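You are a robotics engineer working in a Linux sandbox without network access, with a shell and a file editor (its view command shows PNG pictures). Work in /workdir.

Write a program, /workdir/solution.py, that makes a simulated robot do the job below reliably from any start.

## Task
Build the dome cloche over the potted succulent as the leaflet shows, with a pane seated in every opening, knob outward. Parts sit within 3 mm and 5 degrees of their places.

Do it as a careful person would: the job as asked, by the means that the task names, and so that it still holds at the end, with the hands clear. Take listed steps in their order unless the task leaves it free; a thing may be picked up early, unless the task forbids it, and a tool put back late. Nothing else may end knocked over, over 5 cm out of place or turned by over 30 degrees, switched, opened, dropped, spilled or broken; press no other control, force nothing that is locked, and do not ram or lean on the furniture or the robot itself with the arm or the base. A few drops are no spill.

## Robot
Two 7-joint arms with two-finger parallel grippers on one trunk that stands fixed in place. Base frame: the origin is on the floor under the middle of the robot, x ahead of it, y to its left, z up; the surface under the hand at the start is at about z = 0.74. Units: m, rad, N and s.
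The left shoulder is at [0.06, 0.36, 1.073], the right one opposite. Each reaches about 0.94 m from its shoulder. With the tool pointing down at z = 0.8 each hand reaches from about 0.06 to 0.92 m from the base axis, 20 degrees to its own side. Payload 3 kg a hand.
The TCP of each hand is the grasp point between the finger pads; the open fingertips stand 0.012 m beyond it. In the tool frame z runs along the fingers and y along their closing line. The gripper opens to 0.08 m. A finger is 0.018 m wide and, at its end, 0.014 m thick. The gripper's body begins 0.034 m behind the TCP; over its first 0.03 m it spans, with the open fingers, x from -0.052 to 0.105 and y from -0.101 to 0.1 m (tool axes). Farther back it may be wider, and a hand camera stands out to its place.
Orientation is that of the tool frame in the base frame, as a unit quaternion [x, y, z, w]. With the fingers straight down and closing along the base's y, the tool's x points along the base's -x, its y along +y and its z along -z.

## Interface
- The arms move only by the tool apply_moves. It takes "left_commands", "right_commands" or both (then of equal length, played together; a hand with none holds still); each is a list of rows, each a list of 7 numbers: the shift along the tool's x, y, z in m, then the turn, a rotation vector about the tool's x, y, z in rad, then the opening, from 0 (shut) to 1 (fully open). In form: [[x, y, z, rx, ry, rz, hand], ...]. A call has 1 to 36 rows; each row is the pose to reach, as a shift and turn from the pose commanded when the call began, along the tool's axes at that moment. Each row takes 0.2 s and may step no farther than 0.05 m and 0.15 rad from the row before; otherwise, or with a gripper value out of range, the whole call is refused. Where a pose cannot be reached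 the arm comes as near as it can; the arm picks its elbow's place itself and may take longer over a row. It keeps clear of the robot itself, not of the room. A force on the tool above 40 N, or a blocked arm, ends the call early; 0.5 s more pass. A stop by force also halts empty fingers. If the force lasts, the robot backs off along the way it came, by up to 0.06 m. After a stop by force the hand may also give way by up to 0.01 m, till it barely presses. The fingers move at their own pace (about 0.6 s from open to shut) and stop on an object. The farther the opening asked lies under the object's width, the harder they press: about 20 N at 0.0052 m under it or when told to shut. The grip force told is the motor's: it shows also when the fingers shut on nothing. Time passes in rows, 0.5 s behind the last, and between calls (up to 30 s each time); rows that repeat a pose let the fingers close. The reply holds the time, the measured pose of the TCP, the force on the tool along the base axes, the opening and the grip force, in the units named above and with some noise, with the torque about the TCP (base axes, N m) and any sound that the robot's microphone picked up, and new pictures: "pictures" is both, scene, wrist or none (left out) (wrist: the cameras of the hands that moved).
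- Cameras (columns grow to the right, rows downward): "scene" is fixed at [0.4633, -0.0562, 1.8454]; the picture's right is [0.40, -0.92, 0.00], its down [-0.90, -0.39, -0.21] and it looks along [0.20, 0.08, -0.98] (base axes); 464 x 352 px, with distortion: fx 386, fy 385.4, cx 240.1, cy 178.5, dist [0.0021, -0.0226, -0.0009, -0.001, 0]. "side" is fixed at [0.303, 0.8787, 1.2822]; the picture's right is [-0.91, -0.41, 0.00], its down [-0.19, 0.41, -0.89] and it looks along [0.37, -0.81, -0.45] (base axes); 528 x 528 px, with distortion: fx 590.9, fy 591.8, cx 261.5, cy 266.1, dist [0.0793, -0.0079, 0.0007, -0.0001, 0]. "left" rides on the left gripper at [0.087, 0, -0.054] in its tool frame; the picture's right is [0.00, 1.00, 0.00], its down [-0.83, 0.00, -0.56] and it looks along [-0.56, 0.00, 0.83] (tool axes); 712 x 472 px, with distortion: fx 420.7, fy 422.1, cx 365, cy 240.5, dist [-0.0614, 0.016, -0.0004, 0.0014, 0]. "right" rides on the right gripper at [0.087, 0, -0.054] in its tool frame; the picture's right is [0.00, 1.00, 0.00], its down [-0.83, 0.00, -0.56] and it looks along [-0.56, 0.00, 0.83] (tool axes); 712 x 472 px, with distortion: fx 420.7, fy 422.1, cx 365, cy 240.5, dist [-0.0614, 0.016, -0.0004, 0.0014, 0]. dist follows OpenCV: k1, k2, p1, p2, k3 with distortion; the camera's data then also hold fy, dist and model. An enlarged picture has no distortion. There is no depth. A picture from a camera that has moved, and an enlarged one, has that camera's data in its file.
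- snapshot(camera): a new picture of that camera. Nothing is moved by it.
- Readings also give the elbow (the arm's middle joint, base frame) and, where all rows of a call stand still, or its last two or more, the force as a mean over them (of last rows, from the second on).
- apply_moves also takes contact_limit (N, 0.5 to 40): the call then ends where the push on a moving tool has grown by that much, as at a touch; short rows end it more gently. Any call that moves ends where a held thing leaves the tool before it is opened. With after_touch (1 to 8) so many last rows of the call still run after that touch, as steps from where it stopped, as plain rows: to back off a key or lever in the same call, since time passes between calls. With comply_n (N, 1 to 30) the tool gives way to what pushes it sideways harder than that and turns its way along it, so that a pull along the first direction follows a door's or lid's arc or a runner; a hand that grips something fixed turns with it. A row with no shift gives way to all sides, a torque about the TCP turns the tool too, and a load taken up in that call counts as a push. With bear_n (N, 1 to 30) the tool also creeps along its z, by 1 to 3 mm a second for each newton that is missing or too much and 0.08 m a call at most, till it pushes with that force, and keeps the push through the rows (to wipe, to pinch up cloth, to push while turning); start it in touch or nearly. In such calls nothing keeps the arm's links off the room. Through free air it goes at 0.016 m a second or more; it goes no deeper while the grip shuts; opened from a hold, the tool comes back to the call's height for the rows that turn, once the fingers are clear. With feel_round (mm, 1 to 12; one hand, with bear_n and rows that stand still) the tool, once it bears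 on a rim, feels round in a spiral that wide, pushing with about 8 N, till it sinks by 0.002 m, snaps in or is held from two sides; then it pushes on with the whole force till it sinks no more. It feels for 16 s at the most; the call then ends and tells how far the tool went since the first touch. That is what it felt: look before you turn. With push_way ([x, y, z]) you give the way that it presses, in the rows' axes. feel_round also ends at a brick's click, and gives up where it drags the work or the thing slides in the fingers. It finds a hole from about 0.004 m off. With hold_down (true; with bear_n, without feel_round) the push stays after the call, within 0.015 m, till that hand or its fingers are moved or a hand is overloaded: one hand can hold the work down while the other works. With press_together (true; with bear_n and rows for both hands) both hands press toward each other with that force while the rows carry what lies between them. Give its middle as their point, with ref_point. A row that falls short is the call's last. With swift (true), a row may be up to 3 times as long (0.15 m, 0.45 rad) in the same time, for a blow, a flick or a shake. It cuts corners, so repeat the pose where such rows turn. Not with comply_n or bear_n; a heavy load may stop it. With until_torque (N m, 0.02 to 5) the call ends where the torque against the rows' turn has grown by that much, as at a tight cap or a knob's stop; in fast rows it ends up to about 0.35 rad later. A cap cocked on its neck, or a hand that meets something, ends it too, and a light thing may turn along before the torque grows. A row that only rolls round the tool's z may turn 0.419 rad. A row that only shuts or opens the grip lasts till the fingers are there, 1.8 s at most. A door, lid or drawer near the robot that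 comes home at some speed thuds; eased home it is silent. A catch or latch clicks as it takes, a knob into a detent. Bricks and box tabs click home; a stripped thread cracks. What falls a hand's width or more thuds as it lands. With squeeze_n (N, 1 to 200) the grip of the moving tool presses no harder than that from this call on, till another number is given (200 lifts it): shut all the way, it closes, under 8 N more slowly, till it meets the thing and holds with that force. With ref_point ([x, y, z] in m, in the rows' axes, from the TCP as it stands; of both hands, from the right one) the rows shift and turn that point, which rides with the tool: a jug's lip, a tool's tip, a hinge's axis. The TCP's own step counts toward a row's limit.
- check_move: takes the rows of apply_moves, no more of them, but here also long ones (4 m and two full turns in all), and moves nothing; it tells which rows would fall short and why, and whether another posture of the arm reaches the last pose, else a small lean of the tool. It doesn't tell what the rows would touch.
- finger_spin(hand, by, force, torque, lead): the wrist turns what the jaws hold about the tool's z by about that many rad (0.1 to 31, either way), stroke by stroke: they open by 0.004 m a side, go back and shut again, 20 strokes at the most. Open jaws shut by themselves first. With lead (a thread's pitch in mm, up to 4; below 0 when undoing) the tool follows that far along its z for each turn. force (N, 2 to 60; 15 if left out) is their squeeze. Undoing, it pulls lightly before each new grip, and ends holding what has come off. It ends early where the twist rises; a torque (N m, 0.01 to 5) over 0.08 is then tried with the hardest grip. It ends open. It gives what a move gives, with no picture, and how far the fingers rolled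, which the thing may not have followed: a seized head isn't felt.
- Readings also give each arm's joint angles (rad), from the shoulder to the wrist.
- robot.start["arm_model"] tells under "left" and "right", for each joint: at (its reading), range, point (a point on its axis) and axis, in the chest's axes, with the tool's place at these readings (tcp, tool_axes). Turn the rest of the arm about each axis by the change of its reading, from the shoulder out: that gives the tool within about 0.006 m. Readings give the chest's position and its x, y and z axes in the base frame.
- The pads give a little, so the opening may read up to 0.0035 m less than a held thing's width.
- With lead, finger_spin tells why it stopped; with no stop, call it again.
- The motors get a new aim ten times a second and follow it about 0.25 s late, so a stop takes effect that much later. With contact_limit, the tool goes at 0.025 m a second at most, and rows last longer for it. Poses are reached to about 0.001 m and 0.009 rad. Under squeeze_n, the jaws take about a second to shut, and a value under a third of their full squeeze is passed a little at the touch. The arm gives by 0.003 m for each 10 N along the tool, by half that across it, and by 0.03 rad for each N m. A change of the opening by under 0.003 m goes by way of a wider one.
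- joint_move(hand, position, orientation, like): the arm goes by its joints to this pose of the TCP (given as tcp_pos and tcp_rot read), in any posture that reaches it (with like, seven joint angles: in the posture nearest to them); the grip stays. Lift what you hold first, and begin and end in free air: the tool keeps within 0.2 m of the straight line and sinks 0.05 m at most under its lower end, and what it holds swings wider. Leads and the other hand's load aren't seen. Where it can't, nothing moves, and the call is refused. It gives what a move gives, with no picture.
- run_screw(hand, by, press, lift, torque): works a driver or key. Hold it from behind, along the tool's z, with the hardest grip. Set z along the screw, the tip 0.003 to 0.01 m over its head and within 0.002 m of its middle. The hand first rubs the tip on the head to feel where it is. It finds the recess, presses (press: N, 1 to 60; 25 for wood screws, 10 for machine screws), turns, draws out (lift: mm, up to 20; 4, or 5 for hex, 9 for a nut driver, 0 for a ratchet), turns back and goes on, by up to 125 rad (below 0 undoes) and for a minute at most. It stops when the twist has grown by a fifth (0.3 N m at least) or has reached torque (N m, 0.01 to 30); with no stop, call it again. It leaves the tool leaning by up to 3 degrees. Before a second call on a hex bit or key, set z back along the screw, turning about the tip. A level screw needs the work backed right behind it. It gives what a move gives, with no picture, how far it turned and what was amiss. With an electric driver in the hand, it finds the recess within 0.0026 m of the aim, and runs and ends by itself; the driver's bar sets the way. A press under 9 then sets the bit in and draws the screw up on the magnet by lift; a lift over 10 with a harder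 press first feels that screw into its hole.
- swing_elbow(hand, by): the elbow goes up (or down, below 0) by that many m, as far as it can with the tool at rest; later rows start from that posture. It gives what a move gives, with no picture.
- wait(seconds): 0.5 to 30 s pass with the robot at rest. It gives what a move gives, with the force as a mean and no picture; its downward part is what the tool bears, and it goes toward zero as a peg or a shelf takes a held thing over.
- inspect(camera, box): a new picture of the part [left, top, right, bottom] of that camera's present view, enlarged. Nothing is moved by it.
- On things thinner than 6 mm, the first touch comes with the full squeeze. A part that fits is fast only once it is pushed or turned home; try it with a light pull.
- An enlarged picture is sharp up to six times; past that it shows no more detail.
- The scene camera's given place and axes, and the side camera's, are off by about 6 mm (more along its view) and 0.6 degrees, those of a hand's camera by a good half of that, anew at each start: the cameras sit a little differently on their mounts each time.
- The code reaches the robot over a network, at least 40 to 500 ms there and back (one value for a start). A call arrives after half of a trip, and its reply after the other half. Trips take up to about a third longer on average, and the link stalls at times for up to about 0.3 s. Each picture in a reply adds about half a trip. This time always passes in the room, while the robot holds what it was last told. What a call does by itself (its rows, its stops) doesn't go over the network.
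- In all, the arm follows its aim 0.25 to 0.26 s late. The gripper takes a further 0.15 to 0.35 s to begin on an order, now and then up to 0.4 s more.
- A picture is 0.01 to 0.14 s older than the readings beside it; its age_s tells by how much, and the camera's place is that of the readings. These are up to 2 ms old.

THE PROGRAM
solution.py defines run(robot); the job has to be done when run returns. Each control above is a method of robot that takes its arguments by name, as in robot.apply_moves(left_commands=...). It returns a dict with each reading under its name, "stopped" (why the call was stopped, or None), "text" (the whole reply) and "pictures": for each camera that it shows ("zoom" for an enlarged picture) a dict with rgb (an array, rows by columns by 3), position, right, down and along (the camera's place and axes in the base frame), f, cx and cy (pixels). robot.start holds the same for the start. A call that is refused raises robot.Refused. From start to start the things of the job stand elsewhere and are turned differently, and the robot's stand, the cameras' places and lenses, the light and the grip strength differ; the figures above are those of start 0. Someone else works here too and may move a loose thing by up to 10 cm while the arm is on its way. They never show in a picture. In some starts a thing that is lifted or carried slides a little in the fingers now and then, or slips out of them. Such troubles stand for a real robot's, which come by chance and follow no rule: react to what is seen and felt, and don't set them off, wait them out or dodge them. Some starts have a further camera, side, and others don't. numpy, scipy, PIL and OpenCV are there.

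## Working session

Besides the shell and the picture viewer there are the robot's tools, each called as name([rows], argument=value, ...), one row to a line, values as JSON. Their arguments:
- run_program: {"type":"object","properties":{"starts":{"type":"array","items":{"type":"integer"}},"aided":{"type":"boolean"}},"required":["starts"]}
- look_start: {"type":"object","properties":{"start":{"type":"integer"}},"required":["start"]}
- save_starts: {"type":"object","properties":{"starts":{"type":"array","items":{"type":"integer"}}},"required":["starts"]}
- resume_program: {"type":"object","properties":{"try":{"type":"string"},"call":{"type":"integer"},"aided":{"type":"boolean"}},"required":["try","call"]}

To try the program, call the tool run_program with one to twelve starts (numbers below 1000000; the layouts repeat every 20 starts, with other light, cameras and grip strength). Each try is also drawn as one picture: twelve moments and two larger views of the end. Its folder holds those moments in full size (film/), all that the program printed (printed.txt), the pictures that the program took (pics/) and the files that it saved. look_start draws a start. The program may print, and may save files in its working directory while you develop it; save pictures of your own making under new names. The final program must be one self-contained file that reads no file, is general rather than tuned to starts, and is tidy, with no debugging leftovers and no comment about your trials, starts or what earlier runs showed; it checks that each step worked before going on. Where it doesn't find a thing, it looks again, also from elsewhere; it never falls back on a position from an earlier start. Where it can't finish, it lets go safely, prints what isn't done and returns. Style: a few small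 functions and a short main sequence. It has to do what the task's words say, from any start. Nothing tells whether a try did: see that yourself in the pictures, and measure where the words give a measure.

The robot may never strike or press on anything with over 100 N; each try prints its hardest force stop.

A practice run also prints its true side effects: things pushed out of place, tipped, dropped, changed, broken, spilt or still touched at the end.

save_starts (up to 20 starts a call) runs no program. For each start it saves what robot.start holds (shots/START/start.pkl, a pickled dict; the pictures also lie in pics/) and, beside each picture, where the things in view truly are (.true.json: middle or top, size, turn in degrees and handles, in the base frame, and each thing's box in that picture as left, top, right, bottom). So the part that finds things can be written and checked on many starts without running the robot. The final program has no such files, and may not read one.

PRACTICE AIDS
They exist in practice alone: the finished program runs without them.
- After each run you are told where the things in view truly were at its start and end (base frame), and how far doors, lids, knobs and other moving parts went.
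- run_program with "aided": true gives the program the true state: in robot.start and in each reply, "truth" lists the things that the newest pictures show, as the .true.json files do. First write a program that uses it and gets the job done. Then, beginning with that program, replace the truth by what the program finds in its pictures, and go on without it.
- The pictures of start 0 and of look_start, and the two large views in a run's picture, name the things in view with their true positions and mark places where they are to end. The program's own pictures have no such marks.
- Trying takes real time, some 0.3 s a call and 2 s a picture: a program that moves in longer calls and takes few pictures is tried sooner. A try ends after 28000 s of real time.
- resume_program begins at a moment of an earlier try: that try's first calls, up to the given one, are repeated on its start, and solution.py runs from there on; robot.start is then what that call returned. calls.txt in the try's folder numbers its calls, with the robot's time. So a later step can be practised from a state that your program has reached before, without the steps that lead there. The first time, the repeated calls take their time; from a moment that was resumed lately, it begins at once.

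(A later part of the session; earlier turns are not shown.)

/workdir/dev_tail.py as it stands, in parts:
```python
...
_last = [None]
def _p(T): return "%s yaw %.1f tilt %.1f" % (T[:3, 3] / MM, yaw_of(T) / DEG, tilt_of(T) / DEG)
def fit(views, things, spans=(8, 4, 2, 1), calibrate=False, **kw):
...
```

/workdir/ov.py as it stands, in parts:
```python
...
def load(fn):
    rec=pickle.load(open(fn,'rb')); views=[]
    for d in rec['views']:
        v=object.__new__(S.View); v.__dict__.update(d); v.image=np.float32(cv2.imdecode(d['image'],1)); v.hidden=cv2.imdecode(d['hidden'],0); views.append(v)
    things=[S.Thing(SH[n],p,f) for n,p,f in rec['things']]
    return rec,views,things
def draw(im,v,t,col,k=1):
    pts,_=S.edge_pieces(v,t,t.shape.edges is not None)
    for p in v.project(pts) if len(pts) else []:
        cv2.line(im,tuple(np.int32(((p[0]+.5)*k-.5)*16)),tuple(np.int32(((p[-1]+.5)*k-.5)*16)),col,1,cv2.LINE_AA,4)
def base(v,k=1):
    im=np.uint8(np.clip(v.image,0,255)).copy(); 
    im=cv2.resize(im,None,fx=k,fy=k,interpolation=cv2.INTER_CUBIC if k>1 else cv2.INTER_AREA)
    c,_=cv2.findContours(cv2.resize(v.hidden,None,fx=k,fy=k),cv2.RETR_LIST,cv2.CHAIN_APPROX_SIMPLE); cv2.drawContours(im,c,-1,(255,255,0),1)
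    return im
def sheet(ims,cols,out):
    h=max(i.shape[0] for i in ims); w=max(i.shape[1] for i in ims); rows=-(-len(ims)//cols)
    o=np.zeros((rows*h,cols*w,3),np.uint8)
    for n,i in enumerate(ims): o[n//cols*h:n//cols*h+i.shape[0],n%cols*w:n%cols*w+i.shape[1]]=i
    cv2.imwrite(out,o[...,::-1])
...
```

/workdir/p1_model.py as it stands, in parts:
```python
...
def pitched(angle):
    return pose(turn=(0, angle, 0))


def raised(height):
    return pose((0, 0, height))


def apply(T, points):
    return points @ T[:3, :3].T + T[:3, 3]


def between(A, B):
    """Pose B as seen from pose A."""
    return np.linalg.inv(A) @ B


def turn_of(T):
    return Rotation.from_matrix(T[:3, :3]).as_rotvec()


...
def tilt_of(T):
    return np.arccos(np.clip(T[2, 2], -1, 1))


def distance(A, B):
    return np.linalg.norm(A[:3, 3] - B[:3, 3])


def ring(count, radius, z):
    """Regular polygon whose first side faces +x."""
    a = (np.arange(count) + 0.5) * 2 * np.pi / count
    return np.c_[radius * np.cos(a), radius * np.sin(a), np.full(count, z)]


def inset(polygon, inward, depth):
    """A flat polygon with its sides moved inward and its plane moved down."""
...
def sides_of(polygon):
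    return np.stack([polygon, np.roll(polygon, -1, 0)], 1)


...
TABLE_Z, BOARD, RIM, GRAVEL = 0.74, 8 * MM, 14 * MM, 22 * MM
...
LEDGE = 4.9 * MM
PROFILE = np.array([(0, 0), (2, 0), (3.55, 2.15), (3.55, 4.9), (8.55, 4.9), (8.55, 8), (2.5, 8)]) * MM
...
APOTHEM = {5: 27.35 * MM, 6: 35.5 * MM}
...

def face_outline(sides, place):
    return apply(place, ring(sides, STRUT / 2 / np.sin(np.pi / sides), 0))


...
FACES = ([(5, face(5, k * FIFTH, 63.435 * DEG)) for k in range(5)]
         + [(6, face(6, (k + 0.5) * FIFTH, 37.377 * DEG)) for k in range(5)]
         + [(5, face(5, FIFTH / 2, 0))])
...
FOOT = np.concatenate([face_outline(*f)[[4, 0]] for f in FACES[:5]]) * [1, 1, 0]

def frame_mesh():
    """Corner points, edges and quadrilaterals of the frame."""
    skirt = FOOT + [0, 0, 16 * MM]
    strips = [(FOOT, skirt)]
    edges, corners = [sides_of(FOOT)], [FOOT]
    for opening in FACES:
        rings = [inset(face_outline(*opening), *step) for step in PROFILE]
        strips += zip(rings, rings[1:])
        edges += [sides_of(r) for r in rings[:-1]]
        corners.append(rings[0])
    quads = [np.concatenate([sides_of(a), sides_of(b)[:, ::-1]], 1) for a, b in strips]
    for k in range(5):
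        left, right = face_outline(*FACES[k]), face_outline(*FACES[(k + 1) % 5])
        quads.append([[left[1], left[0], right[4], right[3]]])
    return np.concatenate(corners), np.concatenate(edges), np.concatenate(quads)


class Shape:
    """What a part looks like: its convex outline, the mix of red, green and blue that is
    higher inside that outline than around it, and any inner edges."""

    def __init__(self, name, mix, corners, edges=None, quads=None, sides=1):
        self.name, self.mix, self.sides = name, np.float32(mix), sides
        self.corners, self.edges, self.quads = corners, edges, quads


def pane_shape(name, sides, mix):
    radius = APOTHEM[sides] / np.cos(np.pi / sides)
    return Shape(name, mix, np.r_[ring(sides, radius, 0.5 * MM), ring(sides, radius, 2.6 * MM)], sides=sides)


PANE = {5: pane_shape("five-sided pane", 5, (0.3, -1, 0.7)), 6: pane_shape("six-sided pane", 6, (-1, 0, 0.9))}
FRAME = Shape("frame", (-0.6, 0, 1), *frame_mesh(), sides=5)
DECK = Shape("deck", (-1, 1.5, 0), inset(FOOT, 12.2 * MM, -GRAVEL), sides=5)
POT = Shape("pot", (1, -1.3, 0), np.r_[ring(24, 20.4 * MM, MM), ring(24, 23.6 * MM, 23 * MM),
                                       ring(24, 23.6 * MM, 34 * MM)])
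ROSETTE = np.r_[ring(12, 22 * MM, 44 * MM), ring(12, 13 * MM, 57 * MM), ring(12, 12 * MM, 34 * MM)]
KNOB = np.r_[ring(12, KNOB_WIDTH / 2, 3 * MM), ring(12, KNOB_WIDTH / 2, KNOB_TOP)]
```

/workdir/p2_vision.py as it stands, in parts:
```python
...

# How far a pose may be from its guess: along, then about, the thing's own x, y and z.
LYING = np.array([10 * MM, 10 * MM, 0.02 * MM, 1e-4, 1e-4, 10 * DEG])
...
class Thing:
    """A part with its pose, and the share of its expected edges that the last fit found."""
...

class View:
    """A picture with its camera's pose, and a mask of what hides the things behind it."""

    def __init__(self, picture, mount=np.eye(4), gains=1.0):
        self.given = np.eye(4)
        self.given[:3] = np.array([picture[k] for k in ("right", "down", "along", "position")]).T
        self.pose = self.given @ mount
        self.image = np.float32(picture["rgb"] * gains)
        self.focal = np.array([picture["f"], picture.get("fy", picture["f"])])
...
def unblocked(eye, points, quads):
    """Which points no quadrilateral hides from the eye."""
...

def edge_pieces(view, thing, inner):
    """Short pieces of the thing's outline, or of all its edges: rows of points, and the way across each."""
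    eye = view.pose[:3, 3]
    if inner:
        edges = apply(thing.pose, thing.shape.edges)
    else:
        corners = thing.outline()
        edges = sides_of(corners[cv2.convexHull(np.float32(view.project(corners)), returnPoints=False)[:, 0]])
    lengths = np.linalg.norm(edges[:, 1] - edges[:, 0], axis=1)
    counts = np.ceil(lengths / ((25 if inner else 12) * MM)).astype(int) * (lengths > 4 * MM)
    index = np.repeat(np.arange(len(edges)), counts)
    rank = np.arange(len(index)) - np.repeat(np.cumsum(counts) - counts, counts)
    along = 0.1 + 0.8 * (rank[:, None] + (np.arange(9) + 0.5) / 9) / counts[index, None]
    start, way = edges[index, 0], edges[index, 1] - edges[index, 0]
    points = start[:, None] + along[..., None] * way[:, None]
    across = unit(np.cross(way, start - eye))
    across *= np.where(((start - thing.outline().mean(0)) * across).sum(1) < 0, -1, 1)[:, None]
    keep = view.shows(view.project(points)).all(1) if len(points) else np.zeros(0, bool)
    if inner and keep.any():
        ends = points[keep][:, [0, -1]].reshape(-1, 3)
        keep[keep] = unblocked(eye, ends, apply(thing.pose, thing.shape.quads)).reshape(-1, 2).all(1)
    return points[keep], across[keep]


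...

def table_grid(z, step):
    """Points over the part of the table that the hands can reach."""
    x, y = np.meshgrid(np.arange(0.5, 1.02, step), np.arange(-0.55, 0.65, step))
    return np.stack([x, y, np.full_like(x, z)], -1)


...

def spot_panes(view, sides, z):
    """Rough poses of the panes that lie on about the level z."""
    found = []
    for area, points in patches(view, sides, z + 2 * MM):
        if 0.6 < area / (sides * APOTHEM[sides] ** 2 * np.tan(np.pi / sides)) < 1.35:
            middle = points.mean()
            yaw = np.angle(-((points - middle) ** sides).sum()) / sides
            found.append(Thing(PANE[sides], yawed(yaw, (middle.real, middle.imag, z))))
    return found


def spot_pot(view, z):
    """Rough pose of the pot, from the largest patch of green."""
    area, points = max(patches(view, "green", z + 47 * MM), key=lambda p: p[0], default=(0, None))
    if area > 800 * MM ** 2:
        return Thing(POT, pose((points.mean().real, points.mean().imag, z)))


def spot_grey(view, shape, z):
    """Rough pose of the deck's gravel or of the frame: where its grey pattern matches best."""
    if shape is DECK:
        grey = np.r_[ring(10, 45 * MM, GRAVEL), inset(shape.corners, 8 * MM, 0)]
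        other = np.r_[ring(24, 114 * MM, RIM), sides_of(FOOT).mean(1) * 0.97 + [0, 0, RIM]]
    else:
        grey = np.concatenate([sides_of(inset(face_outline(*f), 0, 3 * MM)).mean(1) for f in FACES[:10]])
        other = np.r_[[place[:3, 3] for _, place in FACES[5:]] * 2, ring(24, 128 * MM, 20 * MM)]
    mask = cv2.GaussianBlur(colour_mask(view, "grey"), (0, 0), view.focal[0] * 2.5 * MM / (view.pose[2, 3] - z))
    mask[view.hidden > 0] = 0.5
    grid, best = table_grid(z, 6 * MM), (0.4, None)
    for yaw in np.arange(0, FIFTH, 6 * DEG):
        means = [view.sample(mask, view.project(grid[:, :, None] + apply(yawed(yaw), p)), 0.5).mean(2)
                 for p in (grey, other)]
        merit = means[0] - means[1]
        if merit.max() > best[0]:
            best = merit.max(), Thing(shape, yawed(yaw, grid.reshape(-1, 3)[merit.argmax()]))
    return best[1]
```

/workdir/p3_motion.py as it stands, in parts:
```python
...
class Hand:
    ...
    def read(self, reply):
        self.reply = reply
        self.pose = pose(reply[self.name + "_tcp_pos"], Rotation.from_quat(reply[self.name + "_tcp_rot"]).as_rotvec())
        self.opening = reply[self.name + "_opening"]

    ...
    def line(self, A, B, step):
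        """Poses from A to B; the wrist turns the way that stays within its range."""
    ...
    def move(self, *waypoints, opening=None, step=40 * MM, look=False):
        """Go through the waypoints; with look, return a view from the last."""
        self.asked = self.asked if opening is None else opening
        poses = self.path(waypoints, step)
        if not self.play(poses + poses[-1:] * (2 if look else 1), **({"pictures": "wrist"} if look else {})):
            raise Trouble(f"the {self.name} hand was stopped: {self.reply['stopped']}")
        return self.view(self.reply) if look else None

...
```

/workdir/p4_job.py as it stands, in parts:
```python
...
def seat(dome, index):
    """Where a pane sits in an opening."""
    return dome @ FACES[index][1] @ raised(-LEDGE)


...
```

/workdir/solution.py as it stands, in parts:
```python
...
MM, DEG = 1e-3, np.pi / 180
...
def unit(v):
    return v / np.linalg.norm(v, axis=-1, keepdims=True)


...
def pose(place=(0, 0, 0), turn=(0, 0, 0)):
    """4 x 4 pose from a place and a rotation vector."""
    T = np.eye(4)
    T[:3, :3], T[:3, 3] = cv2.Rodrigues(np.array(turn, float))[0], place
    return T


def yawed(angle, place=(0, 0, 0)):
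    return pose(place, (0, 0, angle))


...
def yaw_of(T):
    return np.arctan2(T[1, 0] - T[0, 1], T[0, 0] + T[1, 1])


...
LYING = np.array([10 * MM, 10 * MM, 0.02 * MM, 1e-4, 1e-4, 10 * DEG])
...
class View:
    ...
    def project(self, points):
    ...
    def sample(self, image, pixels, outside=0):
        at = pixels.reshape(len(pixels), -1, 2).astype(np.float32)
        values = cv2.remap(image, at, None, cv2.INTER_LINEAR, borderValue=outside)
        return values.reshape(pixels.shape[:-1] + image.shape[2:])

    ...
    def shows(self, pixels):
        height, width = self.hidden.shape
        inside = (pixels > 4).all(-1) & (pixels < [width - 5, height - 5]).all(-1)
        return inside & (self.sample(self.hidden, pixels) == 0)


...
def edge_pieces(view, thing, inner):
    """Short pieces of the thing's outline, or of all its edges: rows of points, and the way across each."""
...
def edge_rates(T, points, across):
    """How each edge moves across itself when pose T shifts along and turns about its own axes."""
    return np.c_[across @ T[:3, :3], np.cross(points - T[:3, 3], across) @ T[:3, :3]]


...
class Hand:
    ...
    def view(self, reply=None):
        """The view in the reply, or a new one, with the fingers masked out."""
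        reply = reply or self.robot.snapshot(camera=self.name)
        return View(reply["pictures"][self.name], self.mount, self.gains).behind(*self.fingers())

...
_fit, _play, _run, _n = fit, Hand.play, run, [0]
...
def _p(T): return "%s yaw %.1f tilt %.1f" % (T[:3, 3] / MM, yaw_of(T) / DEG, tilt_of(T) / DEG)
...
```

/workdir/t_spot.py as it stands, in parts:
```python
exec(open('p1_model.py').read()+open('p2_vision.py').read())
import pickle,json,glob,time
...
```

View /workdir/v/a.png

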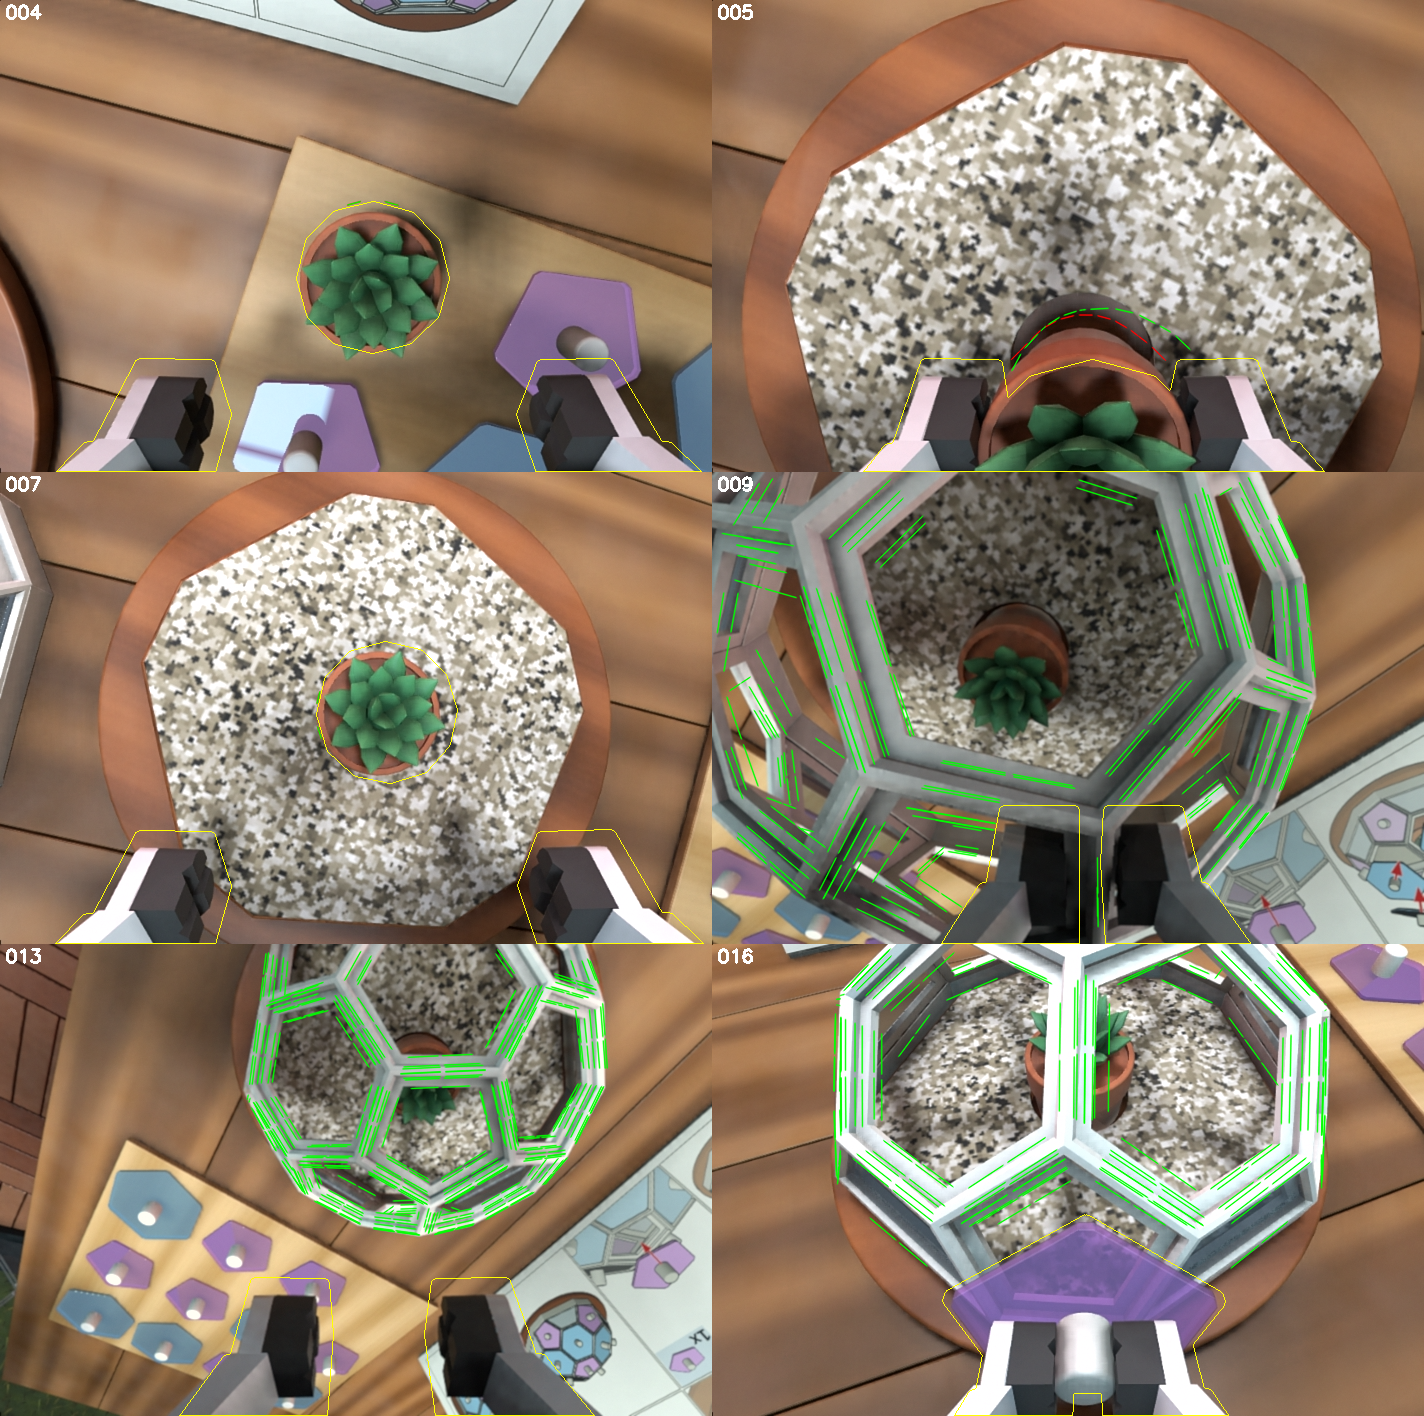

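```bash
cd /workdir
cat > t_hough.py <<'E'
import sys, time, numpy as np, cv2, itertools
import solution as S
from solution import *
from ov import load, base, draw, sheet
from scipy.ndimage import gaussian_filter1d, uniform_filter1d, maximum_filter1d
np.set_printoptions(precision=2, suppress=True, linewidth=200)
def evidence(view, thing, span):
    points, across = edge_pieces(view, thing, True)
    pixels = view.project(points)
    step = view.project(points + 0.1 * MM * across[:, None]) - pixels
    size = 0.1 * MM / np.linalg.norm(step[:, 4], axis=1)
    reach = np.ceil(span/size.min())
    offsets = np.arange(-reach-3, reach+3.1, 0.5)
    lines = pixels[:, :, None] + offsets[:, None] * unit(step)[:, :, None]
    slope = 2 * gaussian_filter1d(view.sample(view.image, lines), 1.6, axis=2, order=1)
    strength = np.linalg.norm(slope.mean(1), axis=2) / 1.7
    scatter = np.linalg.norm(slope.std(1), axis=2)/1.7
    peak = (strength >= np.roll(strength, 1, 1)) & (strength >= np.roll(strength, -1, 1)) & view.shows(lines[:,4])
    w = peak*strength**2/(strength**2+scatter**2*2+2**2)
    return points[:,4], across, size, offsets, w
def search(view, thing, steps, span, sig=2.0):
    p,a,size,off,w=evidence(view,thing,span)
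    table=gaussian_filter1d(w,sig,axis=1)*sig*2.5
    table-=gaussian_filter1d(table,8,axis=1)*float(sys.argv[1])
    idx=np.clip(np.round(2*np.float32(edge_rates(thing.pose,p,a)/size[:,None])@np.float32(steps.T)).astype(int)+len(off)//2,0,len(off)-1)
    return np.take_along_axis(np.float32(table),idx,1).mean(0)
g=np.array(list(itertools.product(np.arange(-10,10.1,1)*MM,np.arange(-10,10.1,1)*MM,[0],[0],[0],np.arange(-2,2.1,.67)*DEG)))
ims=[]
for n in (8,11,12,13,16,18,19,22):
    rec,views,things=load('runs/004_start0/fit%03d.pkl'%n); v=views[0]; t=things[0]; t.freedom=LYING; p0=yawed(yaw_of(t.pose),t.pose[:3,3])
    t0=time.time(); res=[]
    for dy in np.arange(-36,36,4):
        t.pose=p0@yawed(dy*DEG); sc=search(v,t,g,16*MM); k=sc.argmax(); res.append((sc[k],dy,t.pose@pose(g[k,:3],g[k,3:])))
    res.sort(key=lambda r:-r[0]); print(n,'%.1fs'%(time.time()-t0),[(round(float(r[0]),3),round(yaw_of(r[2])/DEG,1)) for r in res[:5]],end=' ')
    t.pose=res[0][2]; S._fit([v],[t],(1.2,1,.8)); print(S._p(t.pose),'%.2f'%t.score)
    im=base(v); draw(im,v,t,(0,255,0)); ims.append(im)
sheet(ims[2:],2,'v/a.png')
E
python3 t_hough.py 0; python3 t_hough.py 1;  python3 t_hough.py 0.6
```

```text
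8 0.9s [(0.723, np.float64(17.4)), (0.475, np.float64(19.4)), (0.472, np.float64(15.5)), (0.258, np.float64(10.8)), (0.241, np.float64(23.4))] [740.19 385.41 740.06] yaw 17.4 tilt 0.0 0.83
11 0.9s [(0.611, np.float64(6.8)), (0.508, np.float64(5.5)), (0.384, np.float64(9.5)), (0.28, np.float64(0.9)), (0.236, np.float64(13.5))] [764.   124.64 754.01] yaw 6.7 tilt 0.0 0.79
12 0.8s [(0.678, np.float64(6.7)), (0.451, np.float64(8.7)), (0.439, np.float64(4.7)), (0.262, np.float64(12.7)), (0.254, np.float64(0.1))] [763.85 124.8  754.05] yaw 6.7 tilt 0.0 0.82
13 0.7s [(0.598, np.float64(13.1)), (0.586, np.float64(13.0)), (0.326, np.float64(17.0)), (0.312, np.float64(9.1)), (0.236, np.float64(5.1))] [764.82 118.48 754.05] yaw 13.2 tilt 0.0 0.73
16 0.7s [(0.488, np.float64(13.5)), (0.334, np.float64(14.8)), (0.227, np.float64(10.8)), (0.201, np.float64(18.8)), (0.14, np.float64(6.1))] [766.08 118.99 754.05] yaw 13.4 tilt 0.0 0.65
18 0.9s [(0.554, np.float64(13.1)), (0.419, np.float64(14.4)), (0.329, np.float64(9.8)), (0.248, np.float64(18.4)), (0.225, np.float64(5.1))] [764.91 118.49 754.08] yaw 13.2 tilt 0.0 0.77
19 0.8s [(0.488, np.float64(77.3)), (0.459, np.float64(76.7)), (0.314, np.float64(72.0)), (0.302, np.float64(82.0)), (0.231, np.float64(68.7))] [767.11 114.64 754.09] yaw 77.2 tilt 0.0 0.72
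22 0.7s [(0.491, np.float64(77.6)), (0.382, np.float64(77.0)), (0.237, np.float64(82.3)), (0.191, np.float64(72.3)), (0.162, np.float64(85.0))] [767.8  115.2  754.06] yaw 77.4 tilt 0.0 0.63
8 0.9s [(0.335, np.float64(17.4)), (0.153, np.float64(19.4)), (0.139, np.float64(15.5)), (0.049, np.float64(10.8)), (0.046, np.float64(36.1))] [740.19 385.41 740.06] yaw 17.4 tilt 0.0 0.83
11 0.9s [(0.232, np.float64(6.8)), (0.163, np.float64(5.5)), (0.092, np.float64(9.5)), (0.048, np.float64(0.9)), (0.039, np.float64(-5.2))] [764.   124.64 754.01] yaw 6.7 tilt 0.0 0.79
12 0.9s [(0.317, np.float64(6.7)), (0.145, np.float64(8.7)), (0.129, np.float64(4.7)), (0.052, np.float64(0.1)), (0.05, np.float64(12.7))] [763.85 124.8  754.05] yaw 6.7 tilt 0.0 0.82
13 0.8s [(0.23, np.float64(13.1)), (0.222, np.float64(13.0)), (0.063, np.float64(17.0)), (0.047, np.float64(5.1)), (0.046, np.float64(9.1))] [764.82 118.48 754.05] yaw 13.2 tilt 0.0 0.73
16 0.7s [(0.193, np.float64(13.5)), (0.08, np.float64(14.8)), (0.049, np.float64(18.8)), (0.045, np.float64(10.1)), (0.036, np.float64(22.8))] [766.08 118.99 754.05] yaw 13.4 tilt 0.0 0.65
18 0.9s [(0.214, np.float64(13.1)), (0.112, np.float64(14.4)), (0.071, np.float64(9.8)), (0.048, np.float64(5.1)), (0.044, np.float64(-1.6))] [764.91 118.49 754.08] yaw 13.2 tilt 0.0 0.77
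19 0.8s [(0.162, np.float64(77.3)), (0.137, np.float64(76.7)), (0.06, np.float64(72.0)), (0.045, np.float64(84.7)), (0.041, np.float64(68.7))] [767.11 114.64 754.09] yaw 77.2 tilt 0.0 0.72
22 0.7s [(0.212, np.float64(77.6)), (0.125, np.float64(77.0)), (0.062, np.float64(84.3)), (0.052, np.float64(85.0)), (0.046, np.float64(72.3))] [767.8  115.2  754.06] yaw 77.4 tilt 0.0 0.63
8 0.9s [(0.49, np.float64(17.4)), (0.282, np.float64(19.4)), (0.272, np.float64(15.5)), (0.132, np.float64(10.8)), (0.119, np.float64(23.4))] [740.19 385.41 740.06] yaw 17.4 tilt 0.0 0.83
11 1.0s [(0.384, np.float64(6.8)), (0.301, np.float64(5.5)), (0.209, np.float64(9.5)), (0.141, np.float64(0.9)), (0.116, np.float64(13.5))] [764.   124.64 754.01] yaw 6.7 tilt 0.0 0.79
12 0.9s [(0.461, np.float64(6.7)), (0.267, np.float64(8.7)), (0.253, np.float64(4.7)), (0.135, np.float64(12.7)), (0.133, np.float64(0.1))] [763.85 124.8  754.05] yaw 6.7 tilt 0.0 0.82
13 0.8s [(0.377, np.float64(13.1)), (0.368, np.float64(13.0)), (0.168, np.float64(17.0)), (0.152, np.float64(9.1)), (0.122, np.float64(5.1))] [764.82 118.48 754.05] yaw 13.2 tilt 0.0 0.73
16 0.7s [(0.311, np.float64(13.5)), (0.181, np.float64(14.8)), (0.114, np.float64(10.8)), (0.109, np.float64(18.8)), (0.073, np.float64(22.8))] [766.08 118.99 754.05] yaw 13.4 tilt 0.0 0.65
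18 1.0s [(0.35, np.float64(13.1)), (0.235, np.float64(14.4)), (0.174, np.float64(9.8)), (0.121, np.float64(18.4)), (0.119, np.float64(5.1))] [764.91 118.49 754.08] yaw 13.2 tilt 0.0 0.77
19 0.9s [(0.292, np.float64(77.3)), (0.266, np.float64(76.7)), (0.161, np.float64(72.0)), (0.147, np.float64(82.0)), (0.117, np.float64(68.7))] [767.11 114.64 754.09] yaw 77.2 tilt 0.0 0.72
22 0.7s [(0.324, np.float64(77.6)), (0.228, np.float64(77.0)), (0.131, np.float64(82.3)), (0.104, np.float64(72.3)), (0.096, np.float64(85.0))] [767.8  115.2  754.06] yaw 77.4 tilt 0.0 0.63
```

```bash
cd /workdir
python3 - <<'E'
import pickle, json, numpy as np, glob
s=pickle.load(open('shots/0/start.pkl','rb'))
print(s.keys()); print(s['arm_model']['right']['range'], s['arm_model']['left']['range'])
print({k:v for k,v in s['pictures']['right'].items() if k!='rgb'})
t=json.load(open(glob.glob('shots/0/pics/*scene.true.json')[0]))
print(t if isinstance(t,list) and 0 else json.dumps(t)[:1500])
E
cat runs/004_start0/calls.txt | sed -n 55,62p | cut -c1-400
```

```text
dict_keys(['stopped', 'text', 't', 'left_tcp_pos', 'left_tcp_rot', 'left_force', 'left_moment', 'left_opening', 'left_gripper_force', 'left_joint angles', 'left_elbow', 'right_tcp_pos', 'right_tcp_rot', 'right_force', 'right_moment', 'right_opening', 'right_gripper_force', 'right_joint angles', 'right_elbow', 'chest position', 'chest axes', 'pictures', 'arm_model'])
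[[-2.86234, 2.86234], [-1.72788, 1.72788], [-2.86234, 2.86234], [0.10472, 3.03687], [-2.86234, 2.86234], [-0.57596, 3.12414], [-3.64774, 2.07694]] [[-2.86234, 2.86234], [-1.72788, 1.72788], [-2.86234, 2.86234], [0.10472, 3.03687], [-2.86234, 2.86234], [-0.57596, 3.12414], [-3.64774, 2.07694]]
{'position': array([ 0.4758, -0.3405,  1.079 ]), 'right': array([-5.0e-04,  1.0e+00, -1.3e-03]), 'down': array([0.8272, 0.0012, 0.562 ]), 'along': array([ 0.562 , -0.0009, -0.8272]), 'f': 420.7, 'cx': 365.0, 'cy': 240.5, 'fy': 422.1, 'dist': array([-0.0614,  0.016 , -0.0004,  0.0014,  0.    ]), 'model': 'radial', 'age_s': 0.015}
{"time_s": 0.0, "things": [{"name": "cloche deck", "centre": [0.763, 0.124, 0.751], "size": [0.242, 0.241, 0.022], "yaw": -101.0, "tilt": 0, "foot_top_z": [0.74, 0.762], "box": [190, 99, 264, 178]}, {"name": "dome frame", "centre": [0.74, 0.389, 0.792], "size": [0.212, 0.223, 0.104], "yaw": -91.0, "tilt": 0, "foot_top_z": [0.74, 0.843], "box": [103, 75, 156, 135]}, {"name": "potted succulent", "centre": [0.886, -0.114, 0.776], "size": [0.047, 0.047, 0.057], "yaw": 85.0, "tilt": 0, "foot_top_z": [0.748, 0.805], "box": [307, 119, 324, 137]}, {"name": "five-sided pane", "centre": [0.721, -0.192, 0.757], "size": [0.06, 0.063, 0.019], "yaw": 85.0, "tilt": 0, "foot_top_z": [0.748, 0.767], "box": [306, 181, 328, 202]}, {"name": "six-sided pane", "centre": [0.65, -0.094, 0.757], "size": [0.071, 0.08, 0.019], "yaw": 122.0, "tilt": 0, "foot_top_z": [0.748, 0.767], "box": [264, 187, 291, 215]}, {"name": "six-sided pane", "centre": [0.635, -0.272, 0.757], "size": [0.071, 0.08, 0.019], "yaw": 109.0, "tilt": 0, "foot_top_z": [0.748, 0.767], "box": [321, 216, 347, 245]}, {"name": "six-sided pane", "centre": [0.8, -0.196, 0.757], "size": [0.071, 0.08, 0.019], "yaw": 118.0,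 "tilt": 0, "foot_top_z": [0.748, 0.767], "box": [316, 154, 342, 181]}, {"name": "six-sided pane", "centre": [0.871, -0.292, 0.757], "size": [0.071, 0.08, 0.019], "yaw": 115.0, "tilt": 0, "foot_top_z": [0.748, 0.767], "box": [356, 145, 382, 172]}, {"name": "six-sided pane", "centre": [0.714, -0.278, 0.757], "size": [0.071, 
55 132.3 s apply_moves
56 133.6 s apply_moves
57 135.0 s apply_moves
58 136.7 s apply_moves
59 138.8 s apply_moves
60 142.3 s apply_moves
61 147.3 s apply_moves
62 149.9 s apply_moves
```

```bash
cd /workdir && python3 - <<'E'
import json, glob, numpy as np
for n in range(20):
    t=json.load(open(glob.glob(f'shots/{n}/pics/*scene.true.json')[0]))
    L=t if isinstance(t,list) else t.get('things',t)
    d={x['name']:x for x in L}
    if n==0: print(list(d))
    g=lambda w:[v for k,v in d.items() if w in k][0]
    key=lambda v:np.array(v.get('centre',v.get('middle',v.get('top'))))
    try:
        print(n,*[(w,key(g(w))[:2].round(3).tolist()) for w in ('deck','frame','succ')], 'r-dist %.3f'%np.hypot(*(key(g('deck'))[:2]-[.06,-.36])))
    except Exception as e: print(n,e)
E
```

```text
['cloche deck', 'dome frame', 'potted succulent', 'five-sided pane', 'six-sided pane', 'dome pane board', 'cloche leaflet']
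0 ('deck', [0.763, 0.124]) ('frame', [0.74, 0.389]) ('succ', [0.886, -0.114]) r-dist 0.854
1 ('deck', [0.794, 0.11]) ('frame', [0.716, 0.401]) ('succ', [0.871, -0.101]) r-dist 0.872
2 ('deck', [0.794, 0.099]) ('frame', [0.769, 0.382]) ('succ', [0.875, -0.1]) r-dist 0.866
3 ('deck', [0.796, 0.109]) ('frame', [0.747, 0.402]) ('succ', [0.874, -0.106]) r-dist 0.873
4 ('deck', [0.803, 0.111]) ('frame', [0.749, 0.384]) ('succ', [0.881, -0.107]) r-dist 0.880
5 ('deck', [0.803, 0.137]) ('frame', [0.714, 0.397]) ('succ', [0.853, -0.063]) r-dist 0.894
6 ('deck', [0.806, 0.095]) ('frame', [0.766, 0.399]) ('succ', [0.878, -0.096]) r-dist 0.874
7 ('deck', [0.809, 0.144]) ('frame', [0.753, 0.403]) ('succ', [0.856, -0.075]) r-dist 0.903
8 ('deck', [0.778, 0.097]) ('frame', [0.761, 0.387]) ('succ', [0.874, -0.106]) r-dist 0.851
9 ('deck', [0.741, 0.142]) ('frame', [0.769, 0.4]) ('succ', [0.883, -0.116]) r-dist 0.846
10 ('deck', [0.769, 0.108]) ('frame', [0.771, 0.387]) ('succ', [0.874, -0.106]) r-dist 0.850
11 ('deck', [0.753, 0.116]) ('frame', [0.731, 0.391]) ('succ', [0.874, -0.106]) r-dist 0.841
12 ('deck', [0.745, 0.108]) ('frame', [0.762, 0.379]) ('succ', [0.874, -0.106]) r-dist 0.830
13 ('deck', [0.751, 0.09]) ('frame', [0.753, 0.397]) ('succ', [0.874, -0.106]) r-dist 0.825
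14 ('deck', [0.769, 0.105]) ('frame', [0.769, 0.393]) ('succ', [0.88, -0.106]) r-dist 0.848
15 ('deck', [0.765, 0.112]) ('frame', [0.728, 0.4]) ('succ', [0.881, -0.11]) r-dist 0.848
16 ('deck', [0.762, 0.108]) ('frame', [0.751, 0.397]) ('succ', [0.874, -0.106]) r-dist 0.844
17 ('deck', [0.759, 0.1]) ('frame', [0.732, 0.391]) ('succ', [0.874, -0.106]) r-dist 0.837
18 ('deck', [0.786, 0.113]) ('frame', [0.722, 0.378]) ('succ', [0.87, -0.083]) r-dist 0.866
19 ('deck', [0.754, 0.12]) ('frame', [0.745, 0.399]) ('succ', [0.874, -0.106]) r-dist 0.844
```

```bash
cd /workdir && mkdir -p old && cp p?_*.py dev_tail.py old/ && python3 - <<'E'
s=open('p1_model.py').read()
a=s.index('def frame_mesh'); 
s=s[:a]+'''class Shape:
    """What a part looks like: the corners of its convex outline, and either the mix of red, green and
    blue that is higher inside that outline than around it, or its edges and the quads that hide them."""

    def __init__(self, name, sides, corners, mix=None, edges=None, quads=None):
        self.name, self.sides, self.corners = name, sides, corners
        self.mix, self.edges, self.quads = mix, edges, quads


def frame_shape(glazed=()):
    """The frame, with panes in the given openings."""
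    strips = [(FOOT, FOOT + [0, 0, 16 * MM])]
    edges, corners, quads = [sides_of(FOOT)], [FOOT], []
    for index, opening in enumerate(FACES):
        profile = np.r_[PROFILE[:2], [[4.3 * MM, 1.9 * MM], [26 * MM, 1.9 * MM]]] if index in glazed else PROFILE
        rings = [inset(face_outline(*opening), *step) for step in profile]
        strips += zip(rings, rings[1:])
        edges += [sides_of(r) for r in rings[:-1]]
        corners.append(rings[0])
    for k in range(5):
        left, right = face_outline(*FACES[k]), face_outline(*FACES[(k + 1) % 5])
        quads.append([[left[1], left[0], right[4], right[3]]])
    quads += [np.concatenate([sides_of(a), sides_of(b)[:, ::-1]], 1) for a, b in strips]
    return Shape("frame", 5, np.concatenate(corners), None, np.concatenate(edges), np.concatenate(quads))


def pane_shape(name, sides, mix):
    radius = APOTHEM[sides] / np.cos(np.pi / sides)
    return Shape(name, sides, np.r_[ring(sides, radius, 0.5 * MM), ring(sides, radius, 2.6 * MM)], mix)


PANE = {5: pane_shape("five-sided pane", 5, (0.3, -1, 0.7)), 6: pane_shape("six-sided pane", 6, (-1, 0, 0.9))}
FRAME = frame_shape()
DECK = Shape("deck", 5, inset(FOOT, 12.2 * MM, -GRAVEL), (-1, 1.5, 0))
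POT = Shape("pot", 24, np.r_[ring(24, 20.4 * MM, MM), ring(24, 23.6 * MM, 23 * MM), ring(24, 23.6 * MM, 34 * MM)],
            (1, -1.3, 0))


'''
s=s.replace('''def distance(A, B):''','''def level(T, z):
    """T set upright on the level z."""
    return yawed(yaw_of(T), (T[0, 3], T[1, 3], z))


def nearest_turn(T, sides, guide):
    """The pose among the symmetric turns of T that is turned most like the guide."""
    period = 2 * np.pi / sides
    return T @ yawed(period * np.round(yaw_of(between(T, guide)) / period))


def distance(A, B):''')
s=s.replace('''def face_outline(sides, place):''','''def seat(index):
    """Where a pane sits in an opening, as a pose in the frame."""
    return FACES[index][1] @ raised(-LEDGE)


def face_outline(sides, place):''')
open('p1_model.py','w').write(s)

s=open('p2_vision.py').read()
a=s.index('# How far a pose'); b=s.index('class View')
s=s[:a]+'''# How far a pose may be from its guess: along, then about, the x, y and z of the thing's pivot.
LYING = np.array([12 * MM, 12 * MM, 0.02 * MM, 1e-4, 1e-4, 5 * DEG])
NEARLY = np.array([3 * MM, 3 * MM, 1 * MM, 0.3 * DEG, 0.3 * DEG, 1.5 * DEG])
LOOSE = np.array([4 * MM, 4 * MM, 4 * MM, 5 * DEG, 5 * DEG, 5 * DEG])
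HELD = np.array([5 * MM, 2 * MM, 5 * MM, 3 * DEG, 6 * DEG, 4 * DEG])
TRIALS = np.r_[np.zeros((1, 6)), np.random.default_rng(0).uniform(-1, 1, (5000, 6))]


class Thing:
    """A part with its pose, and the share of its expected edges that the last fit found.
    Its pivot, a pose in its own axes, is where a hand holds it."""

    def __init__(self, shape, place):
        self.shape, self.pose, self.pivot, self.score = shape, place, np.eye(4), 0.0

    def outline(self):
        return apply(self.pose, self.shape.corners)

    def shifted(self, step):
        return self.pose @ self.pivot @ pose(step[:3], step[3:]) @ np.linalg.inv(self.pivot)


'''+s[b:]
a=s.index('def edge_pieces'); b=s.index('def table_grid')
s=s[:a]+'''def edge_pieces(view, thing):
    """Short pieces of the thing's edges that are in sight: rows of points, and the way across each."""
    eye, outlined = view.pose[:3, 3], thing.shape.edges is None
    if outlined:
        corners = thing.outline()
        edges = sides_of(corners[cv2.convexHull(np.float32(view.project(corners)), returnPoints=False)[:, 0]])
    else:
        edges = apply(thing.pose, thing.shape.edges)
    lengths = np.linalg.norm(edges[:, 1] - edges[:, 0], axis=1)
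    counts = np.ceil(lengths / ((12 if outlined else 25) * MM)).astype(int) * (lengths > 4 * MM)
    index = np.repeat(np.arange(len(edges)), counts)
    rank = np.arange(len(index)) - np.repeat(np.cumsum(counts) - counts, counts)
    along = 0.1 + 0.8 * (rank[:, None] + (np.arange(9) + 0.5) / 9) / counts[index, None]
    start, way = edges[index, 0], edges[index, 1] - edges[index, 0]
    points = start[:, None] + along[..., None] * way[:, None]
    across = unit(np.cross(way, start - eye))
    across *= np.where(((start - thing.outline().mean(0)) * across).sum(1) < 0, -1, 1)[:, None]
    keep = view.shows(view.project(points)).all(1) if len(points) else np.zeros(0, bool)
    if keep.any() and not outlined:
        ends = points[keep][:, [0, -1]].reshape(-1, 3)
        keep[keep] = unblocked(eye, ends, apply(thing.pose, thing.shape.quads)).reshape(-1, 2).all(1)
    return points[keep], across[keep]


def scan_across(view, shape, points, across, span):
    """Look across each piece, in half pixels up to span each way. Gives the size of a pixel there,
    the strength of the picture's edges, and how clear each of its peaks is, from 0 to 1."""
    pixels = view.project(points)
    step = view.project(points + 0.1 * MM * across[:, None]) - pixels
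    size = 0.1 * MM / np.linalg.norm(step[:, 4], axis=1)
    reach = 2 * int(min(span / size.min(), 120)) + 10
    lines = pixels[:, :, None] + np.arange(-reach, reach + 1)[:, None] / 2 * unit(step)[:, :, None]
    slope = 2 * gaussian_filter1d(view.sample(view.image, lines), 1.6, axis=2, order=1)
    if shape.mix is None:
        strength, scatter = (np.linalg.norm(s, axis=2) / 1.7 for s in (slope.mean(1), slope.std(1)))
    else:
        strength, scatter = np.maximum(-slope.mean(1) @ shape.mix, 0), (slope @ shape.mix).std(1)
    peak = (strength > np.roll(strength, 1, 1)) & (strength > np.roll(strength, -1, 1)) & view.shows(lines[:, 4])
    return size, strength, peak * strength ** 2 / (strength ** 2 + 2 * scatter ** 2 + 4)


def edge_rates(T, points, across):
    """How each edge moves across itself when pose T shifts along and turns about its own axes."""
    return np.c_[across @ T[:3, :3], np.cross(points - T[:3, 3], across) @ T[:3, :3]]


def vote(view, thing, freedom):
    """The pose within the thing's freedom that puts most of its edges on edges in the picture: (votes, pose)."""
    points, across = edge_pieces(view, thing)
    if len(points) < 4:
        return 0.0, thing.pose
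    rates = edge_rates(thing.pose @ thing.pivot, points[:, 4], across)
    size, _, clear = scan_across(view, thing.shape, points, across, np.max(np.abs(rates) @ freedom))
    table = np.float32(gaussian_filter1d(clear, 2, axis=1) - gaussian_filter1d(clear, 8, axis=1))
    best, middle = np.zeros(6), table.shape[1] // 2
    for share, count in ((1, 5000), (0.3, 1000), (0.1, 500)):
        steps = best + share * freedom * TRIALS[:count]
        columns = np.int32(np.float32(2 * rates / size[:, None]) @ np.float32(steps.T) + middle + 0.5)
        votes = np.take_along_axis(table, np.clip(columns, 0, 2 * middle), 1).mean(0)
        best = steps[votes.argmax()]
    return votes.max(), thing.shifted(best)


def find_edges(view, thing, span):
    """For each piece of edge: its middle, the way across it, how far that way the picture
    shows it (NaN where it doesn't), and the size of a pixel there."""
    points, across = edge_pieces(view, thing)
    if not len(points):
        return np.zeros((0, 3)), across, np.zeros(0), np.zeros(0)
    size, strength, clear = scan_across(view, thing.shape, points, across, span)
    offsets = (np.arange(clear.shape[1]) - clear.shape[1] // 2) / 2
    away = np.abs(offsets) / np.maximum(span / size, 2.0)[:, None]
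    merit = np.where((clear > 0) & (away <= 1), strength * (1 - 0.5 * away ** 2), 0)
    best, rows = np.clip(merit.argmax(1), 1, len(offsets) - 2), np.arange(len(points))
    before, top, after = (strength[rows, best + k] for k in (-1, 0, 1))
    found = offsets[best] + 0.25 * (before - after) / np.minimum(before - 2 * top + after, -1e-6)
    return points[:, 4], across, np.where(merit[rows, best] > 1.5, found * size, np.nan), size


def robust_step(rates, offsets, noise, spread, strayed, span):
    """Least-squares step that ignores stray edges and stays near the guess."""
    step = np.zeros(len(spread))
    for scale in span * np.array([1, 0.6, 0.4, 0.25, 0.15, 0.1]):
        misfit = (offsets - rates @ step) / np.maximum(scale, 1.5 * noise)
        weighted = rates.T / (noise * (1 + misfit ** 2)) ** 2
        step = np.linalg.solve(weighted @ rates + np.diag(spread ** -2.0), weighted @ offsets - strayed / spread ** 2)
    return step


def fit(views, things, freedom, spans, calibrate=False):
    """Move the things' poses onto their edges in the views, searching the given mm each round.
    With calibrate, the camera's mount and the table's height are fitted too; gives that height's change."""
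    spread = np.concatenate([freedom] * len(things) + [[5 * MM] * 3 + [DEG] * 3 + [2 * MM]])
    spread[-7:] *= 1 if calibrate else 1e-6
    strayed = np.zeros(len(spread))
    for span in np.array(spans) * MM:
        rows = []
        for view, (k, thing) in itertools.product(views, enumerate(things)):
            points, across, offsets, size = find_edges(view, thing, span)
            rates = np.zeros((len(points), len(spread)))
            rates[:, 6 * k:6 * k + 6] = edge_rates(thing.pose @ thing.pivot, points, across)
            rates[:, -7:] = np.c_[-edge_rates(view.pose, points, across), across[:, 2]]
            rows.append((rates, offsets, 0.1 * MM + 0.4 * size, np.full(len(points), k)))
        rates, offsets, noise, owner = (np.concatenate(column) for column in zip(*rows))
        seen = ~np.isnan(offsets)
        step = robust_step(rates[seen], offsets[seen], noise[seen], spread, strayed, span)
        strayed += step
        good = np.abs(offsets - rates @ step) < 1.5 * noise
        for k, thing in enumerate(things):
            thing.pose = raised(step[-1]) @ thing.shifted(step[6 * k:6 * k + 6])
            thing.score = good[owner == k].sum() / max((owner == k).sum(), 8)
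        for view in views:
            view.pose = view.pose @ pose(step[-7:-4], step[-4:-1])
    return strayed[-1]


def locate(view, thing, freedom=LYING, turns=(0,)):
    """Find the thing near its pose, trying the given turns in degrees; where it isn't seen, leave the pose."""
    guess, results = thing.pose, []
    for turn in turns:
        thing.pose = guess @ yawed(turn * DEG)
        results.append(vote(view, thing, freedom))
    thing.pose = max(results, key=lambda r: r[0])[1]
    thing.pose = vote(view, thing, 0.4 * freedom)[1]
    fit([view], [thing], freedom, (1.5, 1, 0.8))
    if thing.score < 0.5:
        thing.pose = guess
    return thing.score >= 0.5


'''+s[b:]
s=s.replace('''def spot_panes(view, sides, z):''','''def spot_panes(view, z, sides):''')
s=s.replace('''    if area > 800 * MM ** 2:
        return Thing(POT, pose((points.mean().real, points.mean().imag, z)))''','''    return [Thing(POT, pose((points.mean().real, points.mean().imag, z)))] if area > 600 * MM ** 2 else []''')
s=s.replace('def spot_grey(view, shape, z):','def spot_grey(view, z, shape):').replace("(0.4, None)","(0.4, [])").replace("best = merit.max(), Thing(shape, yawed(yaw, grid.reshape(-1, 3)[merit.argmax()]))","best = merit.max(), [Thing(shape, yawed(yaw, grid.reshape(-1, 3)[merit.argmax()]))]")
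open('p2_vision.py','w').write(s)
E
cat p1_model.py p2_vision.py > lib12.py
cat > t_loc.py <<'E'
import pickle, time, numpy as np, cv2
from lib12 import *
import lib12 as S
np.set_printoptions(precision=2, suppress=True, linewidth=200)
SH={s.name:s for s in (FRAME,DECK,POT,*PANE.values())}
def load(n):
    rec=pickle.load(open('runs/004_start0/fit%03d.pkl'%n,'rb')); views=[]
    for d in rec['views']:
        v=object.__new__(View); v.__dict__.update(d); v.image=np.float32(cv2.imdecode(d['image'],1)); v.hidden=cv2.imdecode(d['hidden'],0); views.append(v)
    return views,[Thing(SH[n],p) for n,p,f in rec['things']]
def P(T): return "%s yaw %.1f tilt %.1f" % (T[:3, 3] / MM, yaw_of(T) / DEG, tilt_of(T) / DEG)
def draw(im,v,t,col):
    pts,_=edge_pieces(v,t)
    for p in v.project(pts) if len(pts) else []: cv2.line(im,tuple(np.int32(p[0]*16)),tuple(np.int32(p[-1]*16)),col,1,cv2.LINE_AA,4)
ims=[]
for n,fr,turns in [(2,LYING,(0,)),(4,LYING,(0,)),(5,HELD,(0,)),(7,LOOSE,(0,)),(9,HELD,(0,)),(11,LOOSE,(0,)),(13,LYING,range(-36,36,6)),(14,LYING,(0,)),(15,HELD,(0,)),(17,LOOSE,(0,)),(19,LYING,range(-36,36,6)),(21,HELD,(0,)),(22,LYING,range(-36,36,6)),(23,LOOSE,(0,))]:
    (v,),(t,)=load(n)
    tcp=v.given@np.linalg.inv(pose((87*MM,0,-54*MM))@pitched(-34.2*DEG)@yawed(90*DEG))
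    if n in(4,7): v.hidden[:350]=0
    if n==5: v.hidden[:,290:455]=0
    if fr is HELD: t.pivot=between(t.pose,tcp)
    b=t.pose; t0=time.time(); ok=locate(v,t,fr,turns); d=between(b@t.pivot,t.pose@t.pivot)
    print(n,t.shape.name,ok,P(t.pose),'s%.2f'%t.score,d[:3,3]/MM,turn_of(d)/DEG,'%.2fs'%(time.time()-t0))
    if n in(4,5,7,9):
        im=np.uint8(v.image.clip(0,255)); draw(im,v,t,(0,255,0)); ims.append(im)
cv2.imwrite('v/a.png',np.vstack([np.hstack(ims[:2]),np.hstack(ims[2:])])[...,::-1])
E
python3 t_loc.py
```

```text
2 deck True [763.27 124.42 740.02] yaw 7.0 tilt 0.0 s1.00 [ 4.87 -4.11  0.02] [-0.01  0.    1.04] 0.02s
4 pot True [ 886.3  -113.85  748.05] yaw -6.2 tilt 0.0 s0.68 [-3.53 -0.56  0.01] [ 0.   -0.   -6.16] 0.01s
5 pot True [758.96 123.85 782.33] yaw 2.6 tilt 6.3 s0.70 [ 3.25 -2.07 -7.44] [-1.03 -5.66 -3.56] 0.01s
7 pot True [759.81 127.07 758.1 ] yaw 3.5 tilt 9.4 s0.57 [-3.03  2.16 -6.02] [5.3  7.66 3.46] 0.01s
9 frame True [763.74 125.71 785.52] yaw 7.6 tilt 0.2 s0.82 [-0.64  0.65  3.73] [-0.13  0.24 -0.03] 0.15s
11 frame True [764.04 124.57 754.12] yaw 6.7 tilt 0.1 s0.81 [ 0.79 -0.43  0.11] [-0.12 -0.03 -0.79] 0.13s
13 frame True [764.81 118.48 754.05] yaw 13.2 tilt 0.0 s0.73 [-1.99 -5.81  0.  ] [ -0.     0.01 -17.86] 0.78s
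14 five-sided pane True [ 642.53 -182.35  748.02] yaw 151.3 tilt 0.0 s1.00 [ 0.66 -1.64 -0.02] [ 0.    0.   -0.12] 0.01s
15 five-sided pane True [658.55 156.48 807.53] yaw 160.7 tilt 63.2 s1.00 [ 0.72 -0.83  0.03] [-0.25 -0.   -0.4 ] 0.01s
17 five-sided pane False [674.8  151.91 799.77] yaw 160.5 tilt 63.4 s0.20 [ 0. -0.  0.] [ 0. -0.  0.] 0.01s
19 frame True [767.12 114.64 754.07] yaw 77.2 tilt 0.0 s0.72 [-10.82  -1.99  -0.01] [  0.    -0.   -25.48] 0.75s
21 five-sided pane True [657.67 141.7  807.75] yaw 167.1 tilt 63.3 s1.00 [ 0.28 -1.23  0.54] [ 0.11 -0.02 -0.22] 0.01s
22 frame True [767.79 115.2  754.07] yaw 77.4 tilt 0.0 s0.60 [-0.58 -0.95 -0.  ] [ -0.01  -0.   -17.5 ] 0.65s
23 five-sided pane False [670.55 137.57 799.84] yaw 166.2 tilt 63.3 s0.15 [0. 0. 0.] [ 0. -0. -0.] 0.01s
```

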